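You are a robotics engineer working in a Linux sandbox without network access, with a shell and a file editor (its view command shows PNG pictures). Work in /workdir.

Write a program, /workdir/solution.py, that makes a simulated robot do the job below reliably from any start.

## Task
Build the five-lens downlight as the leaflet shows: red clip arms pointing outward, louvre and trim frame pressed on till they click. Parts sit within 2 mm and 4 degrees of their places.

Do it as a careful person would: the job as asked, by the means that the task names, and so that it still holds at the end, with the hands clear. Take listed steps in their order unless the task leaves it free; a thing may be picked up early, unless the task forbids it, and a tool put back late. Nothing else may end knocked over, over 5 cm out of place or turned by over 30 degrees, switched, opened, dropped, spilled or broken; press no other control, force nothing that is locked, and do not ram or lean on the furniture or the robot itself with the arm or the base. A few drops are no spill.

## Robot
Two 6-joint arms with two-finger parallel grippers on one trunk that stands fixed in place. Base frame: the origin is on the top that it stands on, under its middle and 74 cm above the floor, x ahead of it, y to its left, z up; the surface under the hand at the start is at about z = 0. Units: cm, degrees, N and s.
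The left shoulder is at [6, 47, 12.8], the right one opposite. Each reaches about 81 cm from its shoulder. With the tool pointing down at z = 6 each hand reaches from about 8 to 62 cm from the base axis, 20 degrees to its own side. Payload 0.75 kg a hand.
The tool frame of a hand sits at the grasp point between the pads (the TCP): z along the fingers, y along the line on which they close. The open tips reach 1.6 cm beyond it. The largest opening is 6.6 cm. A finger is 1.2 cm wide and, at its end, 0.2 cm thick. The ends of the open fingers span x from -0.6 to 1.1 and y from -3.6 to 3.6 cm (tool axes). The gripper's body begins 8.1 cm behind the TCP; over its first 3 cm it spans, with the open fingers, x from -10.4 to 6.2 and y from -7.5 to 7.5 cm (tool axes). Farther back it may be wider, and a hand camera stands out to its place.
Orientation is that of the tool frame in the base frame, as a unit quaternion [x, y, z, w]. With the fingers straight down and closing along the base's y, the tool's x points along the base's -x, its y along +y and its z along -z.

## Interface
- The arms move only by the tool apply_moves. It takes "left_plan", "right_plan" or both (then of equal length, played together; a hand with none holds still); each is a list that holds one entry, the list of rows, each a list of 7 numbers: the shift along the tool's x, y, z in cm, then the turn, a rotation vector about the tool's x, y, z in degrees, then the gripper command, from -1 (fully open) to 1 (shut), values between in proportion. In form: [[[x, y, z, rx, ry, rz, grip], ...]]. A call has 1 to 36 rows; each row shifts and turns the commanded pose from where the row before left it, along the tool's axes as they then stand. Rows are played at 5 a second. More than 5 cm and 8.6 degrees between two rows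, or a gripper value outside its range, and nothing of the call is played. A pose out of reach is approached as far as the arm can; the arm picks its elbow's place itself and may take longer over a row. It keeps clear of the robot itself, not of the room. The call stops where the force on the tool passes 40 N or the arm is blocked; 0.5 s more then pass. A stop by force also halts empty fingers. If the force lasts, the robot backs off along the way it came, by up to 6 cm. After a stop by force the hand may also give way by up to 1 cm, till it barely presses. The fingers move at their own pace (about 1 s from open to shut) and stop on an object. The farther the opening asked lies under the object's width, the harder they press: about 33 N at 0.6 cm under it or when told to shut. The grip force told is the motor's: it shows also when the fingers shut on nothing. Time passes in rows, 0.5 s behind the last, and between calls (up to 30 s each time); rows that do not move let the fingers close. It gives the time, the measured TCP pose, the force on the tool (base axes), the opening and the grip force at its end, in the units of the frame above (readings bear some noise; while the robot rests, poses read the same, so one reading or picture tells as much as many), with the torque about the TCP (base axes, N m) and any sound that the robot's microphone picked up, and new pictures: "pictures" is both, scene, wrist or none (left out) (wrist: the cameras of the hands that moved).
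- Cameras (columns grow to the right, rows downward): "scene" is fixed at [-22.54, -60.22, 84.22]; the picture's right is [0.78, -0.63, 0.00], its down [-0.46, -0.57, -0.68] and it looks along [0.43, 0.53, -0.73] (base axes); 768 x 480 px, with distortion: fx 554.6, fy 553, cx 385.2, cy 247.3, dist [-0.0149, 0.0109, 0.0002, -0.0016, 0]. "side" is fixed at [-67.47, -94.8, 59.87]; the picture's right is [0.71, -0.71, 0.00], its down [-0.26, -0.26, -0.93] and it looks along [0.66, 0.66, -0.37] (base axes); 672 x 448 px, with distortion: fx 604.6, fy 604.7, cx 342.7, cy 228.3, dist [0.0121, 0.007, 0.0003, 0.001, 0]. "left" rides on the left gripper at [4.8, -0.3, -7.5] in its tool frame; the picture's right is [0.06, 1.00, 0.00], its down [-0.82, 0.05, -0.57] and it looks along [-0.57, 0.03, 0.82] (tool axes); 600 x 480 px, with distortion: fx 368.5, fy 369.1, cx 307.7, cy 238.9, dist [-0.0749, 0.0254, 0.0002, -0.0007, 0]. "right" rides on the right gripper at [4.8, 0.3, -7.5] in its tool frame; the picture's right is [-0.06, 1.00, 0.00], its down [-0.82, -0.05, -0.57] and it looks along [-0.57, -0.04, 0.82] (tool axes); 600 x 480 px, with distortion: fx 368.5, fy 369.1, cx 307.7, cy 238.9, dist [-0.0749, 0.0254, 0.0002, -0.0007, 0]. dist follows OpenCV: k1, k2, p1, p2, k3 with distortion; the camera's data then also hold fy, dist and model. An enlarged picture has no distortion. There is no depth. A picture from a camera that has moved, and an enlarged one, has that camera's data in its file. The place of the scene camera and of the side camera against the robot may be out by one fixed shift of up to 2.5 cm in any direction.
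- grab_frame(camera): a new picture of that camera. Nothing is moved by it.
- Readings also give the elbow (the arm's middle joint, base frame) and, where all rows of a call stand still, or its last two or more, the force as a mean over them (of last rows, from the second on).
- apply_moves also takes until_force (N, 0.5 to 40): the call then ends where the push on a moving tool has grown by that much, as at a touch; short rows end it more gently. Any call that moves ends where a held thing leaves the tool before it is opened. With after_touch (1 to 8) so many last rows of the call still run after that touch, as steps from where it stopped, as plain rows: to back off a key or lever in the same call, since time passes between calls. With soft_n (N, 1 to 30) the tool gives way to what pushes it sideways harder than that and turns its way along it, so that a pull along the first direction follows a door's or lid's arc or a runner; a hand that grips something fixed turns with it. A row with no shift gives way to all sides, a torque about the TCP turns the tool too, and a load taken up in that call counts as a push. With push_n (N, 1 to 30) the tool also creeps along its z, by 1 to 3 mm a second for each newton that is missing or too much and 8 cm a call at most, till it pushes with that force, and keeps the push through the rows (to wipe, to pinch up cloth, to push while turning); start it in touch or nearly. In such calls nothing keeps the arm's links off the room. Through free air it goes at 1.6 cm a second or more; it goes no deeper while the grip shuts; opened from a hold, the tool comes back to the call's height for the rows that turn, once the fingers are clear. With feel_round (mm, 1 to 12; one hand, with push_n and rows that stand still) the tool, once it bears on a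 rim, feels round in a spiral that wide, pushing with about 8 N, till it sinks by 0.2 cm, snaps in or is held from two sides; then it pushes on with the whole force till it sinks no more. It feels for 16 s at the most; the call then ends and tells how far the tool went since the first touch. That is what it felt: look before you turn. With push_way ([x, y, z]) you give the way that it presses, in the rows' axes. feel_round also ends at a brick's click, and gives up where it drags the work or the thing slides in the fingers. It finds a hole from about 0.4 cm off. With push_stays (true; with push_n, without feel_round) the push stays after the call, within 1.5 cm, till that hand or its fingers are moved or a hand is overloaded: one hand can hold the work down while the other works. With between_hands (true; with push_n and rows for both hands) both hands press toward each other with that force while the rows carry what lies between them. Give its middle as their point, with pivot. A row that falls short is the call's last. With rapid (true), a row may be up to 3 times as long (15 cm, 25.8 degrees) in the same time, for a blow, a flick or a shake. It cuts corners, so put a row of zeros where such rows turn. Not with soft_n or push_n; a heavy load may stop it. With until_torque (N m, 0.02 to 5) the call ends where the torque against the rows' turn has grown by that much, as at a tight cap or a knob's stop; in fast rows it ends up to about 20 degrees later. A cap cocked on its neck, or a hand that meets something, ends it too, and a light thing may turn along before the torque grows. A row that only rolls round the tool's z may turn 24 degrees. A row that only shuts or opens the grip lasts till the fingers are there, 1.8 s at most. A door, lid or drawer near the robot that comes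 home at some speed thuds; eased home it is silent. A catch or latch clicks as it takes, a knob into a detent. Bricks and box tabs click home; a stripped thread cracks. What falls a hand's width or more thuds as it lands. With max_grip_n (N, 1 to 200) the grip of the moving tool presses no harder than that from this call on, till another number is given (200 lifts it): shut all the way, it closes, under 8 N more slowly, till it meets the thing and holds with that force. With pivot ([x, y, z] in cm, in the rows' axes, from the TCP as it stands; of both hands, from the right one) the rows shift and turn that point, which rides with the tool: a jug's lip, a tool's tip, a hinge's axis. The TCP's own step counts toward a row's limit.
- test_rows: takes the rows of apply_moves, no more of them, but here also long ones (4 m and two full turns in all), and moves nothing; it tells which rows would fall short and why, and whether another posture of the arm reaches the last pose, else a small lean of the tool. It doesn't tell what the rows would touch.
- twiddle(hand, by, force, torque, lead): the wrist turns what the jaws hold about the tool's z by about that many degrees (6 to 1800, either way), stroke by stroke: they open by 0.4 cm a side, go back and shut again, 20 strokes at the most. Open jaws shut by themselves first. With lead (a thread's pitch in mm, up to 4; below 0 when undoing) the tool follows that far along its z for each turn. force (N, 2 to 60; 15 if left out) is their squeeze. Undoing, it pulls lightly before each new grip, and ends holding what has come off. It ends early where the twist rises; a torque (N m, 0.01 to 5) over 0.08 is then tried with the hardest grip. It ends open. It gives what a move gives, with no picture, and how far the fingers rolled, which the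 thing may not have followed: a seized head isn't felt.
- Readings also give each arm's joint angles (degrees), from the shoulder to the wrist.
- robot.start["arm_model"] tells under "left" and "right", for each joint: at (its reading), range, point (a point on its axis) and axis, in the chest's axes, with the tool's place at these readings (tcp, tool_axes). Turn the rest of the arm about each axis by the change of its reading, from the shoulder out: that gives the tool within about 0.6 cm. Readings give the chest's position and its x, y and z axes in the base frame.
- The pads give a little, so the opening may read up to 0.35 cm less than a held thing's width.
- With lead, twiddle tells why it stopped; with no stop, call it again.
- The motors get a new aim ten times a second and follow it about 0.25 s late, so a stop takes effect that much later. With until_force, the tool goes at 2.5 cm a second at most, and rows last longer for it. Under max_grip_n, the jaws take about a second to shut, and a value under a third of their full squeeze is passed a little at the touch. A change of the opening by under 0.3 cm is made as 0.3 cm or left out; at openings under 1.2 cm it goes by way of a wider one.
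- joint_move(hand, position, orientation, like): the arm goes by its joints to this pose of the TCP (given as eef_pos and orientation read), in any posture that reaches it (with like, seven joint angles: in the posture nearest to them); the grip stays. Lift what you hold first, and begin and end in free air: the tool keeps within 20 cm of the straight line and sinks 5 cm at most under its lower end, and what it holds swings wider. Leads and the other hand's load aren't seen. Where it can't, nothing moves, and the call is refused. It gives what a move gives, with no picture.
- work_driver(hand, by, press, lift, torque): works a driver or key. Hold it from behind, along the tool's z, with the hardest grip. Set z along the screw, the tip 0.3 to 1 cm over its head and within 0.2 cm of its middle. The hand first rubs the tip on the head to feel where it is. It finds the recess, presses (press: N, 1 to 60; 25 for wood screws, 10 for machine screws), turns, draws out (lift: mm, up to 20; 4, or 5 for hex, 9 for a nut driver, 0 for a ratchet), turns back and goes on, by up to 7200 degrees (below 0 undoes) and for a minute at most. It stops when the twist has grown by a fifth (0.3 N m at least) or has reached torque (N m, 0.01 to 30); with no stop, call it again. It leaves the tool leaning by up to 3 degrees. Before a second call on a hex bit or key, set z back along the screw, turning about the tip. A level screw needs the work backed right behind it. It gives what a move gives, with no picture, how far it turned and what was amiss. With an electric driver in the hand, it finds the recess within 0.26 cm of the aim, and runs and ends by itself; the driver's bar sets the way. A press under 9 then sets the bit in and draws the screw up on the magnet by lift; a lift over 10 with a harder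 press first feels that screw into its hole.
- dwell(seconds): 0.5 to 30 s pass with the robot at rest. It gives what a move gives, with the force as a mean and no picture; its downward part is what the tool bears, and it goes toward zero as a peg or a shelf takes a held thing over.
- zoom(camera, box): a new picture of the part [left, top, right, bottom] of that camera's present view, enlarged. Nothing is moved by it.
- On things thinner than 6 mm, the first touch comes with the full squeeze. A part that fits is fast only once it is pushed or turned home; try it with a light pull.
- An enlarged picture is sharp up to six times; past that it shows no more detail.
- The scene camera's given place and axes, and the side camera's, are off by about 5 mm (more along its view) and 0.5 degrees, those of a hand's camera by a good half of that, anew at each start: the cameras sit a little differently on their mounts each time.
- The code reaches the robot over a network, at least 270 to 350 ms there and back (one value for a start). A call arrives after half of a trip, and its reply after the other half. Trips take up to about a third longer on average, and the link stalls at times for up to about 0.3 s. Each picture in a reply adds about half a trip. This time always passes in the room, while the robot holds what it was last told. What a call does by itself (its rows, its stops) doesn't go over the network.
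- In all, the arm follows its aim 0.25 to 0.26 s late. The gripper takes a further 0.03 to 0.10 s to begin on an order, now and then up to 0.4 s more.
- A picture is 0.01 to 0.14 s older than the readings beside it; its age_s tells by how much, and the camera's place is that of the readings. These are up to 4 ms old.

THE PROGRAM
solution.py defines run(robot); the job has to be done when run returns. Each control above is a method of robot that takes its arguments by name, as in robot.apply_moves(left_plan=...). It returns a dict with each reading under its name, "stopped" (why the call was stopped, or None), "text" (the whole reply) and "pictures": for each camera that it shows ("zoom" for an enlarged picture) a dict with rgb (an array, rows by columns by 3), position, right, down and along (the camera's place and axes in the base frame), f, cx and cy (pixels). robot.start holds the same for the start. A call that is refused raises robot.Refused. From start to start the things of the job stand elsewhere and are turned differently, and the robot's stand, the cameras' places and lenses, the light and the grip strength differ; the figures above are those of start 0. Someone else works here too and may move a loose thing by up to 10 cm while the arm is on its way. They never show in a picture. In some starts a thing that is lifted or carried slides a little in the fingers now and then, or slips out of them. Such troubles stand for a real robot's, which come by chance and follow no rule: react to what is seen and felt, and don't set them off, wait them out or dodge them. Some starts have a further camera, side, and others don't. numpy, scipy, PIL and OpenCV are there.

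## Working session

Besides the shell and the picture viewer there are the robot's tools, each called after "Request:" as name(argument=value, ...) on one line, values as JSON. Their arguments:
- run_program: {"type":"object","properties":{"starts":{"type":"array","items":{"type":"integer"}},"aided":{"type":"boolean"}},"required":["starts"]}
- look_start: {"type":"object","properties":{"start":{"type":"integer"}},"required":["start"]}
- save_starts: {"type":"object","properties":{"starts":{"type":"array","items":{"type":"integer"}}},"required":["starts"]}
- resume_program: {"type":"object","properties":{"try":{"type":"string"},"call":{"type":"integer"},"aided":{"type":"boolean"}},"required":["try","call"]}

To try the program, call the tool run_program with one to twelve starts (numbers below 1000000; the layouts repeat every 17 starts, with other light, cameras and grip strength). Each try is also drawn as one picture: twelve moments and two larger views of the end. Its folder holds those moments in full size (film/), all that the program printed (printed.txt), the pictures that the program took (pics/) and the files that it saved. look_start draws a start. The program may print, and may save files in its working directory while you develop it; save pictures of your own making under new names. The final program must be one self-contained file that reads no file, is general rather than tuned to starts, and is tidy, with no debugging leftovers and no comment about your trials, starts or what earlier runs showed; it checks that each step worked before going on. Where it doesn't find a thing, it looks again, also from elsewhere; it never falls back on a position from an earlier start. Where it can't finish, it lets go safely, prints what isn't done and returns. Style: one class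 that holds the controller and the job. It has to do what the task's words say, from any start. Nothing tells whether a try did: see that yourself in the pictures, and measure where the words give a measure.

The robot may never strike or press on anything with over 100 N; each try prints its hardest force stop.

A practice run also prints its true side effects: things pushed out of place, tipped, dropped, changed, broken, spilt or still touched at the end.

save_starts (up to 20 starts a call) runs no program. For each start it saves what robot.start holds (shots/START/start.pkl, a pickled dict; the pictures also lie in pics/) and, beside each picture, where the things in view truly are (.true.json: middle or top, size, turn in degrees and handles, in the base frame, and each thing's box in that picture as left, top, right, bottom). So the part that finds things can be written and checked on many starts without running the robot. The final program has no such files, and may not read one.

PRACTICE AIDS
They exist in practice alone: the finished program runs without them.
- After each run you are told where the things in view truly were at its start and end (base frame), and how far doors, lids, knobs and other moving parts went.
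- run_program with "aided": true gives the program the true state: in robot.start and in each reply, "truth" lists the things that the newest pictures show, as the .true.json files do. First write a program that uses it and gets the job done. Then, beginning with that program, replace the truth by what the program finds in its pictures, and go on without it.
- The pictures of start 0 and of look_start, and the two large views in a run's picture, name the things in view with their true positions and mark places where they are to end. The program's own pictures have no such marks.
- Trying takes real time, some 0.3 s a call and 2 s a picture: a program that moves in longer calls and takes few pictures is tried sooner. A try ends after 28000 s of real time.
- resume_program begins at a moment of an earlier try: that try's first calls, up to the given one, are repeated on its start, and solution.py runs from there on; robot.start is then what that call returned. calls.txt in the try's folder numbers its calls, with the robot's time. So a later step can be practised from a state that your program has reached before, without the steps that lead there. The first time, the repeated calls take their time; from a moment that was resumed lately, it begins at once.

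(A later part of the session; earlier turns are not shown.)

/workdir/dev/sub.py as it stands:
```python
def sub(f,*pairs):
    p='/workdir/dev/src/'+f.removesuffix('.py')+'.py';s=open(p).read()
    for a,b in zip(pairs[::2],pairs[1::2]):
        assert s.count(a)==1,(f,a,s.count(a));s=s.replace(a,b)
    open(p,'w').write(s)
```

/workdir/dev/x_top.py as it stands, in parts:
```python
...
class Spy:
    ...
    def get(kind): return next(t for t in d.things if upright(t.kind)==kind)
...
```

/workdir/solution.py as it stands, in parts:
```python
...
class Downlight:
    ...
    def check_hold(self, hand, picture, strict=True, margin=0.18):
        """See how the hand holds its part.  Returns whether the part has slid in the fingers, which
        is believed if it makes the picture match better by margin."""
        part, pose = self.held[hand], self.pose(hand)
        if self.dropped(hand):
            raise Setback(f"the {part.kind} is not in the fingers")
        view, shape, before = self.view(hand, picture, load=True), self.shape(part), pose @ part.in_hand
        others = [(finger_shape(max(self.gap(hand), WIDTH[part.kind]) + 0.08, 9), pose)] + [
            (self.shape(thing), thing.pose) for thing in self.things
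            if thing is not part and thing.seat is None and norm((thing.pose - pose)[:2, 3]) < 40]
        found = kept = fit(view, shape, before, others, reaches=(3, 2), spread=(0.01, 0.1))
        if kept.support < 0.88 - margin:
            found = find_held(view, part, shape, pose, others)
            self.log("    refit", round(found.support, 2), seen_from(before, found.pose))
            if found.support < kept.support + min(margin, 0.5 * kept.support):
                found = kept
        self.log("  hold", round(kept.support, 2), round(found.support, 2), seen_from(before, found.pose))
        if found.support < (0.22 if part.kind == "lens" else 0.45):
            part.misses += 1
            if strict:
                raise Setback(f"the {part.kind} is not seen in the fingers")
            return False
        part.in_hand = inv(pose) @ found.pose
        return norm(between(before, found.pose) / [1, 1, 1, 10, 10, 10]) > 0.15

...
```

```bash
cd /workdir && cat dev/src/g_plan.py dev/src/d_search.py
```

```text
    # ---- planning

    def pose_costs(self, hand, poses, ignore=()):
        """How awkward hand poses are for the arm; infinite where it cannot take them up."""
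        joints = posture(hand, poses)
        room = self.arm_room(hand, joints, ignore=ignore, other_parked=True)
        freedom = joint_room(hand, joints - self.offsets[hand])
        stretch = np.maximum(-38 - joints[..., 2], 0) / 12
        cost = tilt_of(poses) / 20 + np.maximum(2.5 - room, 0) + np.maximum(4 - freedom, 0) / 2 + stretch ** 2
        for other, balked, penalty, spread in self.balked:
            cost += (other == hand) * penalty * np.exp(-(norm(joints - balked, axis=-1) / spread) ** 2)
        return np.where(room > 0.3, cost, np.inf)

    def on_body(self, pose):
        return bool(np.all(np.abs(inv(self.body.pose) @ pose[:, 3] - [0, 0, 5, 1]) < [9, 2, 3.4, 1]))

    def pick_costs(self, hand, thing, pose=None, chosen=slice(None)):
        """Cost of picking a thing up, for each of its symmetries (rows) and grasps (columns)."""
        kind, pose = thing.kind, thing.pose if pose is None else pose
        choices, awkward = (values[chosen] for values in grasps(kind))
        poses = (pose @ symmetries(kind))[:, None] @ choices
        roll = np.abs(poses[..., 2, 1])
        endwise = np.abs(choices[:, Y, Y]) < 0.5
        cost = np.where((roll < 0.56) & (endwise == on_side(kind, pose)),
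                        awkward + 60 * np.maximum(roll - 0.15, 0), np.inf)
        cost += self.on_body(pose) * tilt_of(poses) / 5
        ignore = [thing] + self.assembly() * (kind == "body" or self.on_body(pose))
        for stage in (poses, poses @ shift(z=APPROACH), shift(z=5) @ poses):
            cost[cost < np.inf] += self.pose_costs(hand, stage[cost < np.inf], ignore) / 2
        fingers = np.vstack([finger_balls(width_of(kind, pose) + spare) for spare in (0, PLAY)])
        floor, tips = floor_under(kind, pose), placed_balls(poses[cost < np.inf], fingers)
        room = self.clearance(tips, [thing] + ignore * (kind != "lens"), floor - 0.3)
        squeeze = 8 * np.maximum(0.6 - room, 0) + 30 * np.maximum(-room, 0)
        cost[cost < np.inf] += np.where((room > -0.7) & (tips[..., 2].min(-1) > floor - 0.25), squeeze, np.inf)
        return cost

    def best_hand(self, thing):
        return min(HANDS, key=lambda hand: self.pick_costs(hand, thing).min())

    def place_costs(self, hand, kind, seat, choices):
        """Cost of bringing a part to a seat (in the base frame), by symmetry and grasp."""
        seats = (seat @ symmetries(kind, True))[:, None]
        poses = np.array([seats @ stage @ choices for stage in (np.eye(4), *pauses(kind))])
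        return self.pose_costs(hand, poses, self.assembly()).sum(0) / 2

    def direct_costs(self, hand, kind, seat, spare=0.6):
        """For each grasp, the cost of fitting a part to a seat with it, with spare cm of reach left."""
        choices, costs = grasps(kind)
        good = suits(kind, choices)
        costs = np.full(len(costs), np.inf)
        costs[good] = self.place_costs(hand, kind, shift(*AWAY[hand] * spare) @ seat, choices[good]).min(0)
        return costs

    def free_places(self, balls, ignore, aside=27):
        """Poses on the table, up to aside from its middle, at which balls have room, with that room."""
        x, y, heading = np.array(list(product(range(16, 44, 3), range(-aside, aside + 1, 3), range(0, 360, 15)))).T
        poses = turn(Z, heading)
        poses[:, 0, 3], poses[:, 1, 3] = x, y
        room = self.clearance(placed_balls(poses, balls), ignore, floor=-9)
        return poses[room > 1.2], room[room > 1.2]

    def moving_costs(self, hand, site):
        """For each grasp of the body, the cost of setting it down at a site with it."""
        poses = (site @ symmetries("body"))[:, None] @ grasps("body")[0]
        return sum(self.pose_costs(hand, shift(*AWAY[hand][:2], z) @ poses, self.assembly()) for z in (0, 7)).min(0)

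    def building_cost(self, site, picks, spare):
        """Cost of fitting the remaining parts at a site, given the costs of picking them up."""
        total = 0.0
        for kind in dict.fromkeys(self.to_do()):
            seats = self.free_seats(kind)
            for seat in seats[::max(len(seats) - 1, 1)]:
                fitting = {hand: 2 * self.direct_costs(hand, kind, site @ seat, spare) for hand in HANDS}
                easiest = min(costs.min() for costs in fitting.values())
                if easiest > HOPELESS and kind == self.to_do()[0]:
                    return np.inf
                for part in self.known(kind):
                    direct = min((picks[hand, part] + fitting[hand]).min() for hand in HANDS)
                    regrasp = easiest + min(picks[hand, part].min() for hand in HANDS)
                    if kind == "board":  # it is hard to pick up from the bare table
                        total += min(direct, regrasp + 200, 300)
                    else:
                        total += min(direct, regrasp + 20, 80) / (1 + (kind in SMALL))
                total += min(easiest / 2, 30)
        return total

    def choose_site(self):
        """Where to build, or None for where the body is, and the loose parts that are in the way."""
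        body = self.body
        parts = [thing for thing in self.things if thing.kind in SEATS and thing.seat is None]
        picks = {(hand, part): self.pick_costs(hand, part).min(0) for hand in HANDS for part in parts + [body]}
        movable = [part for part in parts if part.kind != "board" and not self.holder()
                   and min(picks[hand, part].min() for hand in HANDS) < 20]
        sites, room = self.free_places(SITE_BALLS, self.assembly() + movable)
        balls, in_way = placed_balls(sites, SITE_BALLS), np.zeros((len(sites), len(movable)), bool)
        for blocks, part in zip(in_way.T, movable):
            apart = self.clearance(balls, [thing for thing in self.things if thing is not part], floor=-9)
            blocks[:] = apart < 1.2
            room = np.where(blocks, room, np.minimum(room, apart))
        bother = 20 + 35 * in_way.sum(1) - 3 * np.minimum(room, 4)
        order = np.argsort(norm(sites[:, :2, 3] - [28, 1], axis=1) + bother / 8 + 99 * (sites[:, 1, 0] < 0))
        options = []
        for i in order[:60]:
            moving = min(((0 if self.holder() else picks[hand, body]) + self.moving_costs(hand, sites[i])).min()
                         for hand in ([self.holder()] if self.holder() else HANDS))
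            options.append((self.building_cost(sites[i], picks, 2.0) + bother[i] + moving, sites[i],
                            [part for part, blocks in zip(movable, in_way[i]) if blocks]))
        here = standing(*body.pose[:2, 3], heading_of(body.pose))
        if not self.holder() and self.clearance(placed_balls(here, SITE_BALLS), self.assembly(), floor=-9) > 0:
            options.append((self.building_cost(here, picks, 1.5) - 12, None, []))
        best, site, blockers = min(options, key=lambda option: option[0], default=(np.inf, None, []))
        if best == np.inf:
            raise Setback("there is no room to build")
        return site, blockers

    def choose_rest(self, hand, seats):
        """Where to set the held part down, so that it can best be fitted to one of the seats from
        there, or without seats, so that it is out of the way.  A toppled part is set on an edge,
        tipped so far that it falls back towards its base."""
        part = self.held[hand]
        kind, grasp = part.kind, inv(part.in_hand)
        if on_stands(kind, part.pose):
            return part.pose
        balls = part_balls(kind) + [0, 0, 0, 3.0 if kind in TOPPLED else 1.0]
        places, room = self.free_places(balls, [], 42)
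        body = self.body.pose
        taken = carry(np.array([body, self.site]), SITE_BALLS[:, :3]).reshape(-1, 3)
        places = places[norm(carry(places, balls[:, :3])[:, :, None] - taken, axis=-1).min((1, 2)) > 6]
        wanted = [28, 0 if seats else 22 * np.sign(SHOULDER[hand][Y])]
        fitting = {other: np.min([self.direct_costs(other, kind, body @ seat) for seat in seats], 0)
                   for other in HANDS if seats}
        tipped = 20 * np.sign(part.pose[2, Y]) if on_side(kind, part.pose) else -60 * (kind in TOPPLED)
        usual = turn(X, tipped) @ (ATTITUDES[kind][0] if kind in SMALL else np.eye(4))
        options = [(HOPELESS, part.pose)]
        for extra, attitude in ((0, usual), (30, part.pose), (35, part.in_hand)):
            poses = places @ resting(kind, turn(Z, -heading_of(attitude)) @ shift(*-attitude[:3, 3]) @ attitude)
            cost = sum(self.pose_costs(hand, shift(z=z) @ poses @ grasp) for z in (0, 7)) / 2 + extra
            cost += norm(poses[:, :2, 3] - wanted, axis=1) / 4
            for i in [i for i in np.argsort(cost + self.random.uniform(0, 3, len(cost))) if cost[i] < np.inf][:60]:
                after = [(self.pick_costs(other, part, shift(*AWAY[other]) @ poses[i], costs < np.inf)
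                          + costs[costs < np.inf]).min(initial=np.inf) for other, costs in fitting.items()]
                options.append((cost[i] + min(after + [50]), poses[i]))
            if min(option[0] for option in options) < 30:
                break
        return min(options, key=lambda option: option[0])[1]


# ---------------------------------------------------------- searching the table

CELL = 0.3
UNSEEN = 0.55
TABLE_X, TABLE_Y = np.meshgrid(np.arange(-24, 68, CELL), np.arange(-66, 62, CELL), indexing="ij")


def colour_classes(view):
    """How much each pixel looks like each colour, with the green mat as white balance."""
    red, green, blue = np.moveaxis(view.rgb, -1, 0)
    mat = (green > 1.25 * red) & (green > 1.08 * blue) & (green > 40)
    balance = PALETTE[GREEN] / np.median(view.rgb[mat], 0) if mat.mean() > 0.01 else 1.0
    red, green, blue = np.moveaxis(view.rgb * np.float32(balance), -1, 0)
    light = (red + green + blue) / 3
    greenness = (green - np.maximum(red, blue)) / (light + 10)
    warmth = ((red + green) / 2 - blue) / (light + 10)
    redness = (red - green) / (light + 10)

    def ramp(value, start, end):
        return np.clip((value - start) / (end - start), 0, 1)

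    classes = np.zeros((len(PALETTE),) + light.shape, np.float32)
    classes[GREEN] = ramp(greenness, 0.06, 0.13) * ramp(light, 15, 30)
    plain = 1 - classes[GREEN]
    classes[WHITE] = plain * ramp(light, 125, 185) * ramp(warmth, 0.26, 0.16)
    classes[BLACK] = plain * ramp(light, 90, 55)
    classes[BEIGE] = ramp(warmth, 0.08, 0.16) * ramp(light, 95, 135) * ramp(redness, 0.4, 0.25)
    classes[YELLOW] = ramp(warmth, 0.14, 0.4) * ramp(light, 100, 140) * ramp(redness, 0.6, 0.4)
    classes[RED] = ramp(redness, 0.25, 0.55) * ramp((green - blue) / (light + 10), 0.5, 0.35)
    classes[GREY] = plain * ramp(light, 50, 75) * ramp(light, 200, 170) * ramp(np.abs(warmth), 0.18, 0.1)
    return classes


def classes_of(view):
    if view.classes is None:
        view.classes, view.maps = colour_classes(view), {}
        view.classes[:, view.free == 0] = UNSEEN
    return view.classes


def table_map(view, height):
    """The view's colour classes laid out on the table's grid, for things of that height.
    Cells that the view does not show hold a middling value."""
    classes, level = classes_of(view), round(height / 0.6)
    if level not in view.maps:
        grid = np.stack([TABLE_X, TABLE_Y, np.full(TABLE_X.shape, level * 0.6)], -1)
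        rows, columns = pixel_index(view, project(view, grid))
        view.maps[level] = np.ascontiguousarray(classes[:, rows, columns])
    return view.maps[level]


def template(shape):
    """Points on a shape's top by colour, and a ring of points on the ground round it."""
    size = (shape.high - shape.low)[:2]
    spacing = np.sqrt(size.prod() / 500)
    axes = [np.arange(low + spacing / 2, high, spacing) for low, high in zip(shape.low[:2], shape.high)]
    eye = np.array([0, 0, 500.0])
    rays = np.stack(np.meshgrid(*axes, [0.0]), -1).reshape(-1, 3) - eye
    reach, face = cast(shape, np.eye(4), eye, rays)
    hit = np.isfinite(reach)
    spots, colours = eye + rays[hit] * reach[hit, None], shape.colours[face[hit]]
    if BLACK in colours:  # little else shows of what lies under the louvre
        colours[colours == WHITE] = SHADE
    else:
        colours[colours == GLASS] = WHITE
    groups = {colour: spots[colours == colour] for colour in set(colours) - {STEEL, SHADE, GLASS}}
    groups = {colour: points[np.linspace(0, len(points) - 1, 37).astype(int)]
              for colour, points in groups.items() if len(points) > 8}
    circle = cone(1, 1, 0, 0)[:20, None, :2] * (0.45 + 0.01 * size.max())
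    rim = cv2.convexHull(np.float32(shape.corners[:, :2] + circle).reshape(-1, 2))[:, 0]
    rim = np.vstack([rim, rim[:1]])
    run = np.r_[0, np.cumsum(norm(np.diff(rim, axis=0), axis=1))]
    marks = np.linspace(0, run[-1], 36, endpoint=False)
    ring = np.c_[np.interp(marks, run, rim[:, 0]), np.interp(marks, run, rim[:, 1]), 0 * marks]
    return groups, ring, np.bincount(colours, minlength=len(PALETTE))[list(groups)].argmax()


def spot(view, shape, headings, count, kit=None, height=0.0):
    """The places (score, pose) where a shape's top and the ground round it match the view
    best.  The ground is the green mat, or the grey kitting board at the pose kit."""
    groups, ring, largest = template(shape)
    groups = {colour: points + [0, 0, height] for colour, points in groups.items()}
    main = list(groups)[largest]
    on_kit = 0.0
    if kit is not None:
        local = carry(inv(kit), np.stack([TABLE_X, TABLE_Y, 0 * TABLE_X], -1))
        on_kit = (np.abs(local) < shape_of("kit").high + 3).all(-1)
    levels = [table_map(view, z) for z in (0, height + shape.high[2])]
    ground = np.max([np.maximum(level[GREEN], level[GREY] * on_kit) for level in levels], 0)
    ground = ground.astype(np.float32)
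    width = int((shape.high - shape.low)[:2].min() / CELL)
    present = table_map(view, groups[main][:, 2].min())[main]
    likely = cv2.blur(np.float32((present > 0.4) & (present != np.float32(UNSEEN))), (width, width)) > 0.15
    likely &= cv2.blur(np.float32(ground > UNSEEN + 0.1), (2 * width + 6,) * 2) > 0.2
    stride = 1 + (width > 30) * 2
    likely[np.arange(likely.shape[0]) % stride > 0] = False
    likely[:, np.arange(likely.shape[1]) % stride > 0] = False
    cells = np.flatnonzero(likely)

    def mean_over(points, heading, layers):
        steps = np.round(carry(turn(Z, heading), points)[:, :2] / CELL).astype(int) @ [ground.shape[1], 1]
        return np.mean([layer.take(cells + step, mode="clip") for step, layer in zip(steps, layers)], 0)

    scores = np.zeros((len(headings), len(cells)))
    for row, heading in zip(scores, headings):
        inside = [mean_over(points, heading, [table_map(view, z)[colour] for z in points[:, 2]])
                  for colour, points in groups.items()]
        row[:] = (inside[largest] + np.mean(inside, 0)) / 2 * mean_over(ring, heading, [ground] * len(ring))
    x, y, best, found = TABLE_X.flat[cells], TABLE_Y.flat[cells], scores.max(0), []
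    while len(found) < count and best.max(initial=0) > 0.1:
        i = best.argmax()
        found.append((best[i], standing(x[i], y[i], headings[scores[:, i].argmax()], height)))
        best[np.hypot(x - x[i], y - y[i]) < max(2.0, 0.6 * shape.high[0])] = 0
    return found


def grounded(view, pose, height):
    """The pose slid along the line of sight to a height, and levelled."""
    eye = view.camera[:3, 3]
    x, y, _ = eye + (pose[:3, 3] - eye) * (eye[2] - height) / (eye[2] - pose[2, 3])
    return standing(x, y, heading_of(pose), height)


def colour_match(view, shape, pose):
    """How well the least matching colour on a shape's top shows in the view."""
    matches = []
    for colour, points in template(shape)[0].items():
        spots = carry(pose, points)
        rows, columns = pixel_index(view, project(view, spots[shows(view, spots)]))
        if len(rows) > 6:
            matches.append(classes_of(view)[colour, rows, columns].mean())
    return min(matches, default=0.0)


def find_long(view, shape, kit, others, height, facing):
    """Good fits of a long thing anywhere in the view.  Facing lists the directions along which
    its x axis may roughly lie."""
    fits = []
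    for score, pose in spot(view, shape, np.arange(0, 180, 6), 2, kit, height):
        if score > 0.3:
            cut = not shows(view, carry(pose, shape.corners * 1.15)).all()
            headings = [180 * (way @ pose[:3, X] < 0) for way in facing]
            guesses = variants(view, pose, headings, (-0.05, 0, 0.05), (-PITCH, 0, PITCH) if cut else (0,))
            fits.append(locate(view, shape, guesses, 9, others))
    return [found for found in fits if found.support > 0.6 and found.share > 0.45
            and abs(found.pose[2, 3] - height) < 4 and tilt_of(found.pose) < 12
            and colour_match(view, shape, found.pose) > 0.25]


# Small parts are first spotted by a mark: its shape, and where it is on the part.
MARKS = {"lens": (make_shape([(cone(1.1, 1.1, 1.5, 1.6), WHITE)]), (0, 0, 1.4)),
         "clip": (make_shape([(cone(0.65, 0.65, 0.5, 0.6), RED)]), (2.7, 0, 0.6))}
# How they may lie: the usual way first.
ATTITUDES = {"lens": [np.eye(4), turn(Y, 56)],
             "clip": [turn(Y, 31), turn(Y, 10), turn(X, 90), turn(X, -90)]}
# A lens that misses its seat may wedge askew in the hole or stay on top of the carrier.
ASTRAY = [turn(Z, np.arange(0, 360, 30)) @ shift(x, 0, z) @ turn(Y, tilt) @ shift(z=-0.8)
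          for x, z, tilt in ((-0.3, 1.4, 40), (-0.44, 1.48, 53))] + [[shift(x, 0, 0.96)] for x in (-1.1, 1.1)]


def mark_of(kind, pose):
    return carry(pose, np.array([MARKS[kind][1]]))[0, :2]


def find_small(view, kind, x, y, kit):
    """The best fit of a lens or a clip whose mark is near x, y, on the table or on the kitting
    board at the pose kit."""
    on_kit = kit is not None and np.all(np.abs(inv(kit) @ [x, y, 0, 1])[:2] < shape_of("kit").high[:2])
    best, under = None, [] if kit is None else [(shape_of("kit"), kit)]
    for attitude in ATTITUDES[kind]:
        lying = resting(kind, attitude)
        lying[:2, 3] -= mark_of(kind, lying)
        headings = np.arange(0, 360, 20 if tilt_of(attitude) else 360)
        found = locate(view, shape_of(kind), shift(x, y, 0.6 * on_kit) @ turn(Z, headings) @ lying, 9, under,
                       reaches=(5, 4, 3, 2, 2), spread=(0.7, 3))
        if best is None or found.support > best.support + 0.1:
            best = found
        if best.support > 0.85:
            break
    return best


def find_held(view, part, shape, hand, others):
    """The best fit of a part that may have slid or swung in the fingers of a hand at that pose."""
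    before, step = hand @ part.in_hand, between(part.in_hand, squared(part.kind, part.in_hand))
    holds = [moved(part.in_hand, step * share) for share in ((0, 0.5, 1) if norm(step) > 6 else (0,))]
    if part.kind == "lens":  # its outline tells too little about its tilt and distance
        sight = (before @ shift(z=1.4) - view.camera)[:3, 3]
        options = dict(spread=(0.4, 0.3), firm=0.01 * sight / norm(sight))
        across = np.cross(sight, hand[:3, Y]) / norm(sight)
        guesses = [shift(*across * x) @ hand @ hold for hold in holds for x in (-0.6, 0, 0.6)]
    else:
        options = dict(spread=(0.4, 3.0))
        guesses = [hand @ turn(Y, pitch) @ shift(x, 0, z) @ hold for hold in holds
                   for pitch, x, z in product((-20, -10, -4, 0, 4, 10, 20), (-1, 0, 1), (-0.5, 0, 0.4))]
    found = fit(view, shape, before, others, **options)
    if found.support > 0.72 and norm(between(before, found.pose)[:3]) < 0.15:
        return found
    return max(found, locate(view, shape, guesses, 15, others, keep=5, **options), key=lambda f: f.support)
```

```bash
cd /workdir && python3 - <<'E'
exec(open('dev/sub.py').read())
sub('f_sight','''if found.support < (0.22 if part.kind == "lens" else 0.45):''','''if found.support < {"lens": 0.22, "clip": 0.38}.get(part.kind, 0.45):''')
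E
sh dev/mk.sh && rm -rf /tmp/src_042 && cp -r dev/src /tmp/src_042 && python3 -c "import ast;ast.parse(open('solution.py').read())" && cat dev/mk.sh && tail -75 solution.py
```

```text
cd /workdir; cat dev/src/*.py dev/${1:-x_dev}.py > solution.py
if [ -n "$2" ]; then echo "CK='$(base64 -w0 $2)'" >> solution.py; else echo "CK=None" >> solution.py; fi
python3 -c "import solution"
            self.persist(self.set_up_body)
            for _ in range(30):
                if self.undone():
                    self.persist(self.next_step)
        with suppress(Setback):
            self.persist(self.put_away, tries=3)
        for hand in HANDS:
            if self.held[hand] and self.park(hand):
                with suppress(Setback):
                    self.lower(hand, shift(z=-self.pose(hand)[2, 3]) @ self.pose(hand), 0.5)
                self.let_go(hand)
            self.park(hand)
        print("Not done: " + ", ".join(self.undone()) if self.undone() else "The downlight is built.")

    def log(self, *words):
        pass


def run(robot):
    Downlight(robot).build()


import time, pickle
np.set_printoptions(precision=2,suppress=True,linewidth=190)
NAMES={'narrow downlight body':'body','wide led board':'board','lens carrier':'carrier','cone lens':'lens','spring clip':'clip','glare louvre':'louvre','trim frame':'trim','leaflet':'leaflet','kitting board':'kit'}
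PROF=0
import ctypes
cv2.setNumThreads(1)
class Spy:
    def __init__(s,robot): s.r=robot;s.n=0;s.start=robot.start;s.Refused=robot.Refused;s.d=None;s.calls=[]
    def __getattr__(s,k):
        def f(**kw):
            s.n+=1;o=getattr(s.r,k)(**kw);t=o.get('text','')
            s.calls.append((s.n,k,{a:b for a,b in o.items() if a!='pictures'},{h:s.d.aim[h].copy() for h in HANDS}))
            if k=='apply_moves' and (o['stopped'] or any(w in t.lower() for w in('sound','click','thud','out of reach','heard'))):
                s.d.log('REPLY',o['stopped'],[l[:150] for l in t.split('\n') if any(w in l.lower() for w in('sound','click','thud','reach','heard','stop'))])
            return o
        return f
def run(robot):
    spy=Spy(robot);d=Downlight(spy);spy.d=d;F=open('log.txt','w')
    def log(*w): print('%d %.0fs'%(spy.n,d.state.get('time_s',0)),*w,file=F,flush=True)
    d.log=log
    rec=d.recover
    def recover():
        import sys
        log('SETBACK',sys.exc_info()[1]);rec()
    d.recover=recover
    add=d.add
    def add2(kind):
        pickle.dump({k:v for k,v in vars(d).items() if k in('offsets','doubt','aim','aim_known','slack','opening','mount','last_seen','mislaid','balked','site')}|{'things':[dict(vars(t),held=[h for h in HANDS if d.held[h] is t]) for t in d.things]},open('ck_%d.pkl'%spy.n,'wb'));log('== add',kind);return add(kind)
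    d.add=add2
    grab=d.grab;shots=[]
    def grab2(hand):
        p=grab(hand);shots.append(dict(n=spy.n,hand=hand,pose=d.pose(hand),gap=d.gap(hand),mount=d.mount.get(hand),things=[dict(vars(t),held=t is d.held[hand]) for t in d.things],picture={k:v for k,v in p.items() if k!='rgb'},truth=d.state.get('truth')));return p
    d.grab=grab2
    if CK:
        import base64
        c=pickle.loads(base64.b64decode(CK));T=c.pop('things');c.pop('held',0);c.pop('product',0);vars(d).update(c);so=list(d.product.solids)
        for t in T:
            hs=t.pop('held',[]);t=Thing(**t);d.things.append(t)
            for h in hs: d.held[h]=t
            if t.kind=='body': d.body=t
            if t.seat is not None:
                t.seat=min((s@y for s in SEATS[t.kind] for y in symmetries(t.kind,True)),key=lambda s:norm(s-t.seat));so+=[(carry(t.seat,a),k) for a,k in shape_of(t.kind).solids]
        d.product=make_shape(so,.15);d.survey=lambda:None;se_=d.search;d.search=lambda *a:vars(d).pop("search");sub_=d.set_up_body
        def first(): d.set_up_body=sub_
        d.set_up_body=first
    if "HOOK" in globals(): HOOK(d)
    import cProfile;pr=cProfile.Profile(time.process_time) if 0 else cProfile.Profile()
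    try: pr.runcall(d.build) if PROF else d.build()
    finally:
        PROF and pr.dump_stats('prof.bin')
        log('cpu %.0f'%time.process_time());pickle.dump((shots,spy.calls),open('trace.pkl','wb'))
CK=None
```

Request:
run_program(starts=[106,107,108,109,110,111,112,113,114,115,119,136], aided=true)

```text
start 106: the program ran to its end; ended at 1246 s after 717 calls; force stops 0; side effects: none; picture: runs/042_start106/film.png
truly, at the start (base frame, cm): narrow downlight body middle [17.0, -4.3, 1.4], turned -173.0 degrees; wide led board middle [26.5, 24.2, 1.7], turned -90.0 degrees; lens carrier middle [35.9, -5.8, 0.7], turned 176.0 degrees; cone lens middle [20.7, 40.4, 0.8], turned 122.0 degrees; cone lens middle [41.4, 17.1, 0.8], turned 102.0 degrees; cone lens middle [31.3, 3.7, 0.8], turned -165.0 degrees; cone lens middle [45.2, 33.5, 0.8], turned 57.0 degrees; cone lens middle [10.4, 31.8, 0.8], turned -32.0 degrees; spring clip middle [41.2, 27.9, 0.3], turned -135.0 degrees; spring clip middle [22.2, 10.7, 0.3], turned 29.0 degrees; glare louvre middle [3.1, -22.8, 1.3], turned 103.0 degrees; trim frame middle [34.2, -31.7, 0.6], turned -23.0 degrees; kitting board middle [26.5, 24.2, 1.0], turned -90.0 degrees
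truly, at the end (base frame, cm): narrow downlight body middle [28.1, 3.2, 1.4], turned 31.0 degrees; wide led board middle [28.0, 3.1, 2.0], turned 32.0 degrees; lens carrier middle [28.0, 3.2, 2.7], turned 32.0 degrees; cone lens middle [23.4, 0.4, 3.1], turned 167.0 degrees; cone lens middle [25.7, 1.8, 3.1], turned -156.0 degrees; cone lens middle [28.1, 3.2, 3.1], turned 168.0 degrees; cone lens middle [30.3, 4.6, 3.1], turned 112.0 degrees; cone lens middle [32.7, 6.0, 3.1], turned 37.0 degrees; spring clip middle [36.1, 8.1, 2.0], turned 31.0 degrees; spring clip middle [20.0, -1.7, 2.0], turned -149.0 degrees; glare louvre middle [28.1, 3.2, 4.1], turned -149.0 degrees; trim frame middle [28.1, 3.2, 5.1], turned -149.0 degrees; kitting board middle [26.5, 24.2, 1.0], turned -90.0 degrees
The downlight is built.

start 107: the program ran to its end; ended at 1531 s after 871 calls; force stops 0; side effects: none; picture: runs/042_start107/film.png
truly, at the start (base frame, cm): narrow downlight body middle [36.3, 4.6, 1.4], turned 92.0 degrees; wide led board middle [26.5, 29.2, 1.7], turned -90.0 degrees; lens carrier middle [20.8, 6.6, 0.7], turned -39.0 degrees; cone lens middle [17.3, 38.6, 0.9], turned -76.0 degrees; cone lens middle [39.3, 40.7, 0.8], turned -8.0 degrees; cone lens middle [19.8, 44.6, 0.8], turned 114.0 degrees; cone lens middle [1.7, 17.4, 0.8], turned -9.0 degrees; cone lens middle [8.1, 10.8, 0.8], turned 147.0 degrees; spring clip middle [42.3, 30.0, 0.3], turned 99.0 degrees; spring clip middle [9.6, 18.1, 0.3], turned -49.0 degrees; glare louvre middle [15.5, -21.0, 1.3], turned -23.0 degrees; trim frame middle [36.7, -31.6, 0.6], turned -75.0 degrees; kitting board middle [26.5, 29.2, 1.0], turned -90.0 degrees; boxed downlight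 middle [30.5, -85.4, 2.1], turned -87.0 degrees
truly, at the end (base frame, cm): narrow downlight body middle [31.0, -0.1, 1.4], turned -121.0 degrees; wide led board middle [31.0, 0.0, 2.0], turned -121.0 degrees; lens carrier middle [31.0, -0.1, 2.7], turned -121.0 degrees; cone lens middle [28.2, -4.7, 3.1], turned -3.0 degrees; cone lens middle [32.5, 2.2, 3.1], turned 176.0 degrees; cone lens middle [29.6, -2.4, 3.1], turned -166.0 degrees; spring clip middle [35.8, 8.1, 2.0], turned 59.0 degrees; spring clip middle [26.1, -8.2, 2.0], turned -121.0 degrees; glare louvre middle [31.0, -0.1, 4.1], turned -121.0 degrees; trim frame middle [31.0, -0.1, 5.1], turned -121.0 degrees; kitting board middle [26.5, 29.2, 1.0], turned -90.0 degrees; boxed downlight middle [30.5, -85.4, 2.1], turned -87.0 degrees
Setback: the lens is not where it was.
The downlight is built.

start 108: the program ran to its end; ended at 1438 s after 840 calls; force stops 0; side effects: none; picture: runs/042_start108/film.png
truly, at the start (base frame, cm): narrow downlight body middle [34.6, -6.4, 1.4], turned 89.0 degrees; wide led board middle [30.6, 25.5, 1.7], turned -94.0 degrees; lens carrier middle [13.9, -18.5, 0.7], turned 85.0 degrees; cone lens middle [44.8, 28.4, 0.8], turned 53.0 degrees; cone lens middle [47.7, 8.6, 0.8], turned -32.0 degrees; cone lens middle [25.4, 36.4, 1.4], turned 156.0 degrees; cone lens middle [24.7, 3.2, 0.8], turned 34.0 degrees; cone lens middle [14.7, -1.6, 0.8], turned 9.0 degrees; spring clip middle [2.7, 12.5, 0.3], turned 163.0 degrees; spring clip middle [44.3, 21.1, 0.3], turned 83.0 degrees; glare louvre middle [40.8, -12.1, 1.3], turned 95.0 degrees; trim frame middle [38.5, -29.9, 0.6], turned 13.0 degrees; kitting board middle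 [30.6, 25.5, 1.0], turned -94.0 degrees; leaflet middle [61.3, -0.9, 13.3], turned -91.0 degrees
truly, at the end (base frame, cm): narrow downlight body middle [32.6, -1.2, 1.4], turned -120.0 degrees; wide led board middle [32.6, -1.1, 2.0], turned 60.0 degrees; lens carrier middle [32.6, -1.2, 2.7], turned 60.0 degrees; cone lens middle [35.3, 3.4, 3.1], turned -38.0 degrees; cone lens middle [33.9, 1.1, 3.1], turned -139.0 degrees; cone lens middle [31.3, -3.6, 3.1], turned 69.0 degrees; cone lens middle [32.6, -1.3, 3.1], turned 115.0 degrees; cone lens middle [29.9, -5.9, 3.1], turned 70.0 degrees; spring clip middle [28.0, -9.5, 2.0], turned -120.0 degrees; spring clip middle [37.3, 7.0, 2.0], turned 60.0 degrees; glare louvre middle [32.6, -1.2, 4.1], turned 60.0 degrees; trim frame middle [32.6, -1.2, 5.1], turned 60.0 degrees; kitting board middle [30.6, 25.5, 1.0], turned -94.0 degrees
Setback: the louvre is not where it was.
The downlight is built.

start 109: the program ran to its end; ended at 1287 s after 767 calls; force stops 0; side effects: none; picture: runs/042_start109/film.png
truly, at the start (base frame, cm): narrow downlight body middle [30.4, 0.9, 1.4], turned -119.0 degrees; wide led board middle [31.3, 21.9, 1.7], turned -91.0 degrees; lens carrier middle [10.2, -7.4, 0.7], turned 69.0 degrees; cone lens middle [45.0, 22.9, 0.8], turned 170.0 degrees; cone lens middle [25.9, 28.8, 1.4], turned 90.0 degrees; cone lens middle [16.1, 24.6, 0.8], turned 43.0 degrees; cone lens middle [50.7, 27.6, 0.8], turned 101.0 degrees; cone lens middle [29.2, 12.1, 1.4], turned 0.0 degrees; spring clip middle [16.7, 7.6, 0.3], turned 161.0 degrees; spring clip middle [14.8, 29.0, 0.3], turned -9.0 degrees; glare louvre middle [34.1, -29.3, 1.3], turned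 70.0 degrees; trim frame middle [42.5, -9.9, 0.6], turned 72.0 degrees; kitting board middle [31.3, 21.9, 1.0], turned -91.0 degrees; leaflet middle [59.9, 0.5, 13.3], turned -91.0 degrees
truly, at the end (base frame, cm): narrow downlight body middle [28.4, 0.0, 1.4], turned 47.0 degrees; wide led board middle [28.5, 0.1, 2.0], turned -133.0 degrees; lens carrier middle [28.4, 0.0, 2.7], turned -133.0 degrees; cone lens middle [30.2, 2.0, 3.1], turned 115.0 degrees; cone lens middle [26.5, -1.9, 3.1], turned -18.0 degrees; cone lens middle [24.7, -3.9, 3.1], turned 123.0 degrees; cone lens middle [28.4, 0.0, 3.1], turned -140.0 degrees; cone lens middle [32.1, 4.0, 3.1], turned -58.0 degrees; spring clip middle [22.0, -6.9, 2.0], turned -133.0 degrees; spring clip middle [34.9, 6.9, 2.0], turned 47.0 degrees; glare louvre middle [28.4, 0.0, 4.1], turned 47.0 degrees; trim frame middle [28.4, 0.0, 5.1], turned -133.0 degrees; kitting board middle [31.3, 21.9, 1.0], turned -91.0 degrees
The downlight is built.

start 110: the program ran to its end; ended at 1350 s after 802 calls; force stops 0; side effects: none; picture: runs/042_start110/film.png
truly, at the start (base frame, cm): narrow downlight body middle [22.7, 7.8, 1.4], turned -170.0 degrees; wide led board middle [31.5, 24.2, 1.7], turned -90.0 degrees; lens carrier middle [30.4, -15.5, 0.7], turned 175.0 degrees; cone lens middle [19.0, 14.0, 0.8], turned -5.0 degrees; cone lens middle [16.4, 29.6, 0.8], turned -156.0 degrees; cone lens middle [25.4, 36.0, 0.9], turned 75.0 degrees; cone lens middle [27.1, 30.1, 1.4], turned -52.0 degrees; cone lens middle [24.5, 14.4, 1.4], turned -92.0 degrees; spring clip middle [49.0, 36.6, 0.3], turned 153.0 degrees; spring clip middle [45.3, 13.2, 0.3], turned -70.0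 degrees; glare louvre middle [19.7, -5.6, 1.3], turned 153.0 degrees; trim frame middle [41.2, -31.1, 0.6], turned -82.0 degrees; kitting board middle [31.5, 24.2, 1.0], turned -90.0 degrees; leaflet middle [59.8, -1.1, 13.3], turned -90.0 degrees
truly, at the end (base frame, cm): narrow downlight body middle [29.8, 6.7, 1.4], turned -178.0 degrees; wide led board middle [29.8, 6.7, 2.0], turned -178.0 degrees; lens carrier middle [29.9, 6.7, 2.7], turned -178.0 degrees; cone lens middle [32.6, 6.8, 3.1], turned 101.0 degrees; cone lens middle [27.2, 6.7, 3.1], turned -106.0 degrees; cone lens middle [24.5, 6.6, 3.1], turned 156.0 degrees; cone lens middle [29.9, 6.7, 3.1], turned -6.0 degrees; cone lens middle [35.3, 6.9, 3.1], turned 66.0 degrees; spring clip middle [39.3, 7.1, 2.0], turned 2.0 degrees; spring clip middle [20.4, 6.4, 2.0], turned -178.0 degrees; glare louvre middle [29.8, 6.7, 4.1], turned -178.0 degrees; trim frame middle [29.8, 6.7, 5.1], turned 2.0 degrees; kitting board middle [31.5, 24.2, 1.0], turned -90.0 degrees
The downlight is built.

start 111: the program ran to its end; ended at 1393 s after 799 calls; force stops 0; side effects: none; picture: runs/042_start111/film.png
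truly, at the start (base frame, cm): narrow downlight body middle [12.5, -20.2, 1.4], turned 30.0 degrees; wide led board middle [26.5, 24.2, 1.7], turned -90.0 degrees; lens carrier middle [22.2, -34.9, 0.7], turned -169.0 degrees; cone lens middle [23.0, 39.0, 0.8], turned -12.0 degrees; cone lens middle [29.6, -3.0, 0.8], turned -169.0 degrees; cone lens middle [30.2, 4.1, 0.8], turned -143.0 degrees; cone lens middle [13.5, 2.2, 0.8], turned 41.0 degrees; cone lens middle [19.8, -0.7, 0.8], turned -142.0 degrees; spring clip middle [43.5, 37.1, 0.3], turned 128.0 degrees; spring clip middle [39.7, 19.4, 0.3], turned -5.0 degrees; glare louvre middle [35.7, -9.8, 1.3], turned 161.0 degrees; trim frame middle [35.2, -23.3, 0.6], turned -6.0 degrees; leaflet middle [56.4, 1.6, 13.3], turned -88.0 degrees; kitting board middle [26.5, 24.2, 1.0], turned -90.0 degrees
truly, at the end (base frame, cm): narrow downlight body middle [36.2, -0.5, 1.4], turned -102.0 degrees; wide led board middle [36.1, -0.5, 2.0], turned 78.0 degrees; lens carrier middle [36.2, -0.5, 2.7], turned 78.0 degrees; cone lens middle [37.3, 4.8, 3.1], turned 15.0 degrees; cone lens middle [35.1, -5.8, 3.1], turned -112.0 degrees; cone lens middle [35.7, -3.1, 3.1], turned -103.0 degrees; cone lens middle [36.8, 2.2, 3.1], turned 105.0 degrees; cone lens middle [36.2, -0.5, 3.1], turned 124.0 degrees; spring clip middle [38.1, 8.8, 2.0], turned 78.0 degrees; spring clip middle [34.2, -9.7, 2.0], turned -102.0 degrees; glare louvre middle [36.2, -0.5, 4.1], turned -102.0 degrees; trim frame middle [36.2, -0.5, 5.1], turned 78.0 degrees; kitting board middle [26.5, 24.2, 1.0], turned -90.0 degrees
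Setback: the trim is not where it was.
The downlight is built.

start 112: the program ran to its end; ended at 1378 s after 800 calls; force stops 0; side effects: none; picture: runs/042_start112/film.png
truly, at the start (base frame, cm): narrow downlight body middle [40.7, -27.0, 1.4], turned -6.0 degrees; wide led board middle [29.0, 24.1, 1.7], turned -91.0 degrees; lens carrier middle [16.5, -29.1, 0.7], turned -140.0 degrees; cone lens middle [21.1, 29.8, 1.4], turned -129.0 degrees; cone lens middle [45.2, 27.2, 0.8], turned 40.0 degrees; cone lens middle [30.1, -3.1, 0.8], turned 103.0 degrees; cone lens middle [26.5, 5.3, 0.8], turned -41.0 degrees; cone lens middle [21.6, 15.6, 1.4], turned 37.0 degrees; spring clip middle [44.8, 1.0, 0.3], turned 74.0 degrees; spring clip middle [13.0, 23.6, 0.3], turned 179.0 degrees; glare louvre middle [14.1, -7.4, 1.3], turned 152.0 degrees; trim frame middle [40.1, -11.9, 0.6], turned 104.0 degrees; kitting board middle [29.0, 24.1, 1.0], turned -91.0 degrees; leaflet middle [62.0, -6.0, 13.3], turned -89.0 degrees
truly, at the end (base frame, cm): narrow downlight body middle [31.0, 2.9, 1.4], turned -133.0 degrees; wide led board middle [31.0, 2.8, 2.0], turned -133.0 degrees; lens carrier middle [31.0, 2.9, 2.7], turned 47.0 degrees; cone lens middle [29.2, 0.9, 3.1], turned 92.0 degrees; cone lens middle [32.9, 4.9, 3.1], turned -88.0 degrees; cone lens middle [27.3, -1.0, 3.1], turned -108.0 degrees; cone lens middle [34.7, 6.8, 3.1], turned 59.0 degrees; cone lens middle [31.1, 2.9, 3.1], turned -34.0 degrees; spring clip middle [37.4, 9.8, 2.0], turned 47.0 degrees; spring clip middle [24.6, -4.1, 2.0], turned -133.0 degrees; glare louvre middle [31.0, 2.9, 4.1], turned 47.0 degrees; trim frame middle [31.0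, 2.9, 5.1], turned 47.0 degrees; kitting board middle [29.0, 24.1, 1.0], turned -91.0 degrees
The downlight is built.

start 113: the program ran to its end; ended at 1452 s after 850 calls; force stops 0; side effects: none; picture: runs/042_start113/film.png
truly, at the start (base frame, cm): narrow downlight body middle [35.2, 7.4, 1.4], turned 168.0 degrees; wide led board middle [31.5, 24.2, 1.7], turned -90.0 degrees; lens carrier middle [10.1, -27.0, 0.7], turned -152.0 degrees; cone lens middle [20.5, 13.7, 0.8], turned -98.0 degrees; cone lens middle [39.4, 38.5, 0.8], turned -83.0 degrees; cone lens middle [17.2, 1.5, 0.8], turned -49.0 degrees; cone lens middle [18.7, 27.9, 0.8], turned 95.0 degrees; cone lens middle [30.7, -7.4, 0.8], turned -96.0 degrees; spring clip middle [26.2, -0.8, 0.3], turned -28.0 degrees; spring clip middle [45.8, 26.2, 0.3], turned -13.0 degrees; glare louvre middle [27.3, -19.5, 1.3], turned 154.0 degrees; trim frame middle [53.3, -37.9, 0.6], turned 84.0 degrees; kitting board middle [31.5, 24.2, 1.0], turned -90.0 degrees
truly, at the end (base frame, cm): narrow downlight body middle [35.7, -2.9, 1.4], turned 104.0 degrees; wide led board middle [35.6, -2.9, 2.0], turned 104.0 degrees; lens carrier middle [35.7, -2.9, 2.7], turned -76.0 degrees; cone lens middle [34.4, 2.3, 3.1], turned -139.0 degrees; cone lens middle [35.0, -0.3, 3.1], turned -152.0 degrees; cone lens middle [36.3, -5.6, 3.1], turned -118.0 degrees; cone lens middle [35.7, -3.0, 3.1], turned -120.0 degrees; cone lens middle [36.9, -8.1, 3.1], turned -32.0 degrees; spring clip middle [37.9, -12.1, 2.0], turned -76.0 degrees; spring clip middle [33.4, 6.3, 2.0], turned 104.0 degrees; glare louvre middle [35.7, -2.9, 4.1], turned 104.0 degrees; trim frame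 middle [35.7, -2.9, 5.1], turned -76.0 degrees; kitting board middle [31.5, 24.2, 1.0], turned -90.0 degrees
Setback: the carrier is not where it was.
Setback: the trim did not go in.
Setback: the arm was stopped.
Setback: the trim did not go in.
The downlight is built.

start 114: the program ran to its end; ended at 1563 s after 929 calls; force stops 0; side effects: none; picture: runs/042_start114/film.png
truly, at the start (base frame, cm): narrow downlight body middle [21.7, -14.8, 1.4], turned -29.0 degrees; wide led board middle [31.5, 24.2, 1.7], turned -90.0 degrees; lens carrier middle [42.6, -5.3, 0.7], turned 58.0 degrees; cone lens middle [14.1, 15.1, 0.8], turned -155.0 degrees; cone lens middle [23.4, 22.9, 1.4], turned 38.0 degrees; cone lens middle [32.3, 44.0, 0.8], turned 155.0 degrees; cone lens middle [31.4, -5.8, 0.8], turned 133.0 degrees; cone lens middle [16.5, 22.6, 0.8], turned -105.0 degrees; spring clip middle [25.6, -3.1, 0.3], turned 73.0 degrees; spring clip middle [30.4, 4.7, 0.3], turned -101.0 degrees; glare louvre middle [36.1, -22.4, 1.3], turned 91.0 degrees; trim frame middle [54.6, -31.5, 0.6], turned 161.0 degrees; kitting board middle [31.5, 24.2, 1.0], turned -90.0 degrees; leaflet middle [60.1, -3.2, 13.3], turned -92.0 degrees
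truly, at the end (base frame, cm): narrow downlight body middle [28.6, 2.3, 1.4], turned -137.0 degrees; wide led board middle [28.6, 2.4, 2.0], turned 43.0 degrees; lens carrier middle [28.6, 2.3, 2.7], turned 43.0 degrees; cone lens middle [24.7, -1.4, 3.1], turned -147.0 degrees; cone lens middle [28.6, 2.3, 3.1], turned -36.0 degrees; cone lens middle [30.6, 4.1, 3.1], turned 52.0 degrees; cone lens middle [26.6, 0.5, 3.1], turned 179.0 degrees; cone lens middle [32.5, 6.0, 3.1], turned 0.0 degrees; spring clip middle [35.5, 8.8, 2.0], turned 43.0 degrees; spring clip middle [21.8, -4.2, 2.0], turned -137.0 degrees; glare louvre middle [28.6, 2.3, 4.1], turned 43.0 degrees; trim frame middle [28.6, 2.3, 5.1], turned 43.0 degrees; kitting board middle [31.5, 24.2, 1.0], turned -90.0 degrees
Setback: not everything sits right after fitting the trim.
Setback: the arm fell short.
The downlight is built.

start 115: the program ran to its end; ended at 1577 s after 924 calls; force stops 0; side effects: none; picture: runs/042_start115/film.png
truly, at the start (base frame, cm): narrow downlight body middle [27.2, -10.0, 1.4], turned 91.0 degrees; wide led board middle [29.2, 21.3, 1.7], turned -82.0 degrees; lens carrier middle [36.5, -27.8, 0.7], turned 8.0 degrees; cone lens middle [46.8, 23.5, 0.8], turned 58.0 degrees; cone lens middle [37.5, 5.2, 0.8], turned -29.0 degrees; cone lens middle [23.2, 16.0, 1.4], turned 170.0 degrees; cone lens middle [31.2, 33.5, 0.9], turned -165.0 degrees; cone lens middle [9.1, 2.5, 0.8], turned 5.0 degrees; spring clip middle [29.7, 41.1, 0.3], turned -50.0 degrees; spring clip middle [45.7, 8.3, 0.3], turned 115.0 degrees; glare louvre middle [39.7, -9.0, 1.3], turned 135.0 degrees; trim frame middle [31.5, -37.5, 0.6], turned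 -168.0 degrees; kitting board middle [29.2, 21.3, 1.0], turned -82.0 degrees; leaflet middle [60.5, -1.5, 13.3], turned -87.0 degrees
truly, at the end (base frame, cm): narrow downlight body middle [28.5, -4.1, 1.4], turned 61.0 degrees; wide led board middle [28.5, -4.0, 2.0], turned -119.0 degrees; lens carrier middle [28.5, -4.1, 2.7], turned -119.0 degrees; cone lens middle [29.8, -1.7, 3.1], turned -110.0 degrees; cone lens middle [31.1, 0.6, 3.1], turned -128.0 degrees; cone lens middle [28.4, -4.1, 3.1], turned -164.0 degrees; cone lens middle [27.2, -6.5, 3.1], turned -119.0 degrees; cone lens middle [25.8, -8.8, 3.1], turned -92.0 degrees; spring clip middle [33.1, 4.1, 2.0], turned 61.0 degrees; spring clip middle [23.9, -12.4, 2.0], turned -119.0 degrees; glare louvre middle [28.5, -4.1, 4.1], turned 61.0 degrees; trim frame middle [28.5, -4.1, 5.1], turned -119.0 degrees; kitting board middle [29.2, 21.3, 1.0], turned -82.0 degrees
Setback: the board did not go in.
Setback: the lens is not where it was.
The downlight is built.

start 119: the program ran to its end; ended at 2702 s after 1439 calls; force stops 0; side effects: none; picture: runs/042_start119/film.png
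truly, at the start (base frame, cm): narrow downlight body middle [19.3, -1.9, 1.4], turned -176.0 degrees; wide led board middle [21.5, 24.2, 1.7], turned -90.0 degrees; lens carrier middle [-2.5, -23.9, 0.7], turned 152.0 degrees; cone lens middle [33.3, 24.7, 0.8], turned -153.0 degrees; cone lens middle [7.9, 21.8, 0.8], turned -21.0 degrees; cone lens middle [14.9, 16.2, 1.4], turned 179.0 degrees; cone lens middle [9.2, 16.6, 0.8], turned -97.0 degrees; cone lens middle [35.4, -5.0, 0.8], turned -3.0 degrees; spring clip middle [31.1, 44.5, 0.3], turned 49.0 degrees; spring clip middle [30.6, 14.2, 1.1], turned 173.0 degrees; glare louvre middle [9.2, -9.7, 1.3], turned -2.0 degrees; trim frame middle [25.9, -16.0, 0.6], turned -78.0 degrees; leaflet middle [51.2, -1.3, 13.3], turned -92.0 degrees; kitting board middle [21.5, 24.2, 1.0], turned -90.0 degrees
truly, at the end (base frame, cm): narrow downlight body middle [27.2, 2.0, 1.4], turned 32.0 degrees; wide led board middle [27.3, 2.0, 2.0], turned 32.0 degrees; lens carrier middle [27.2, 2.0, 2.7], turned 32.0 degrees; cone lens middle [27.2, 2.0, 3.1], turned -49.0 degrees; cone lens middle [22.6, -0.9, 3.1], turned 23.0 degrees; cone lens middle [29.5, 3.5, 3.1], turned -136.0 degrees; cone lens middle [31.7, 4.9, 3.1], turned 93.0 degrees; cone lens middle [24.9, 0.6, 3.1], turned -67.0 degrees; spring clip middle [35.2, 7.1, 2.0], turned 32.0 degrees; spring clip middle [36.6, 7.5, 0.3], turned 31.0 degrees; glare louvre middle [9.2, -9.7, 1.3], turned -2.0 degrees; trim frame middle [25.9, -16.0, 0.6], turned -78.0 degrees; kitting board middle [21.5, 24.2, 1.0], turned -90.0 degrees
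Setback: the arm fell short.
Setback: the clip is not seen in the fingers.
Setback: the clip is not seen in the fingers.
Setback: not everything sits right after fitting the clip.
Setback: no clip was found.
Setback: no clip was found.
Setback: no clip was found.
Setback: no clip was found.
Setback: no clip was found.
Setback: no clip was found.
Setback: no clip was found.
Setback: no clip was found.
Setback: no clip was found.
Not done: clip, louvre, trim

start 136: the program ran to its end; ended at 2099 s after 1194 calls; force stops 0; side effects: none; picture: runs/042_start136/film.png
truly, at the start (base frame, cm): narrow downlight body middle [19.3, -1.9, 1.4], turned -176.0 degrees; wide led board middle [21.5, 24.2, 1.7], turned -90.0 degrees; lens carrier middle [-2.5, -23.9, 0.7], turned 152.0 degrees; cone lens middle [33.3, 24.7, 0.8], turned -153.0 degrees; cone lens middle [7.9, 21.8, 0.8], turned -21.0 degrees; cone lens middle [14.9, 16.2, 1.4], turned 179.0 degrees; cone lens middle [9.2, 16.6, 0.8], turned -97.0 degrees; cone lens middle [35.4, -5.0, 0.8], turned -3.0 degrees; spring clip middle [31.1, 44.5, 0.3], turned 49.0 degrees; spring clip middle [30.6, 14.2, 1.1], turned 173.0 degrees; glare louvre middle [9.2, -9.7, 1.3], turned -2.0 degrees; trim frame middle [25.9, -16.0, 0.6], turned -78.0 degrees; kitting board middle [21.5, 24.2, 1.0], turned -90.0 degrees
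truly, at the end (base frame, cm): narrow downlight body middle [30.5, 2.9, 1.4], turned 47.0 degrees; wide led board middle [30.6, 2.9, 2.0], turned -133.0 degrees; lens carrier middle [30.5, 2.9, 2.7], turned 47.0 degrees; cone lens middle [32.3, 4.9, 3.1], turned 21.0 degrees; cone lens middle [30.5, 2.9, 3.1], turned 56.0 degrees; cone lens middle [34.1, 6.8, 3.1], turned 32.0 degrees; cone lens middle [28.6, 0.9, 3.1], turned -47.0 degrees; cone lens middle [26.9, -1.1, 3.1], turned 146.0 degrees; spring clip middle [25.5, -5.4, 0.8], turned 178.0 degrees; spring clip middle [37.0, 9.8, 2.0], turned 47.0 degrees; glare louvre middle [30.5, 2.9, 4.1], turned -132.0 degrees; trim frame middle [30.5, 2.9, 5.1], turned -132.0 degrees; kitting board middle [21.5, 24.2, 1.0], turned -90.0 degrees
Setback: the arm was stopped.
Setback: the lens is not where it was.
Setback: the clip did not go in.
Setback: the clip did not go in.
Setback: the clip did not go in.
Setback: the clip did not go in.
Setback: the louvre is out of reach.
Setback: there is no way to the body.
Setback: the trim did not go in.
Setback: the body is not where it was.
Setback: the trim did not go in.
Setback: the trim did not go in.
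Setback: the body is not where it was.
The downlight is built.
```

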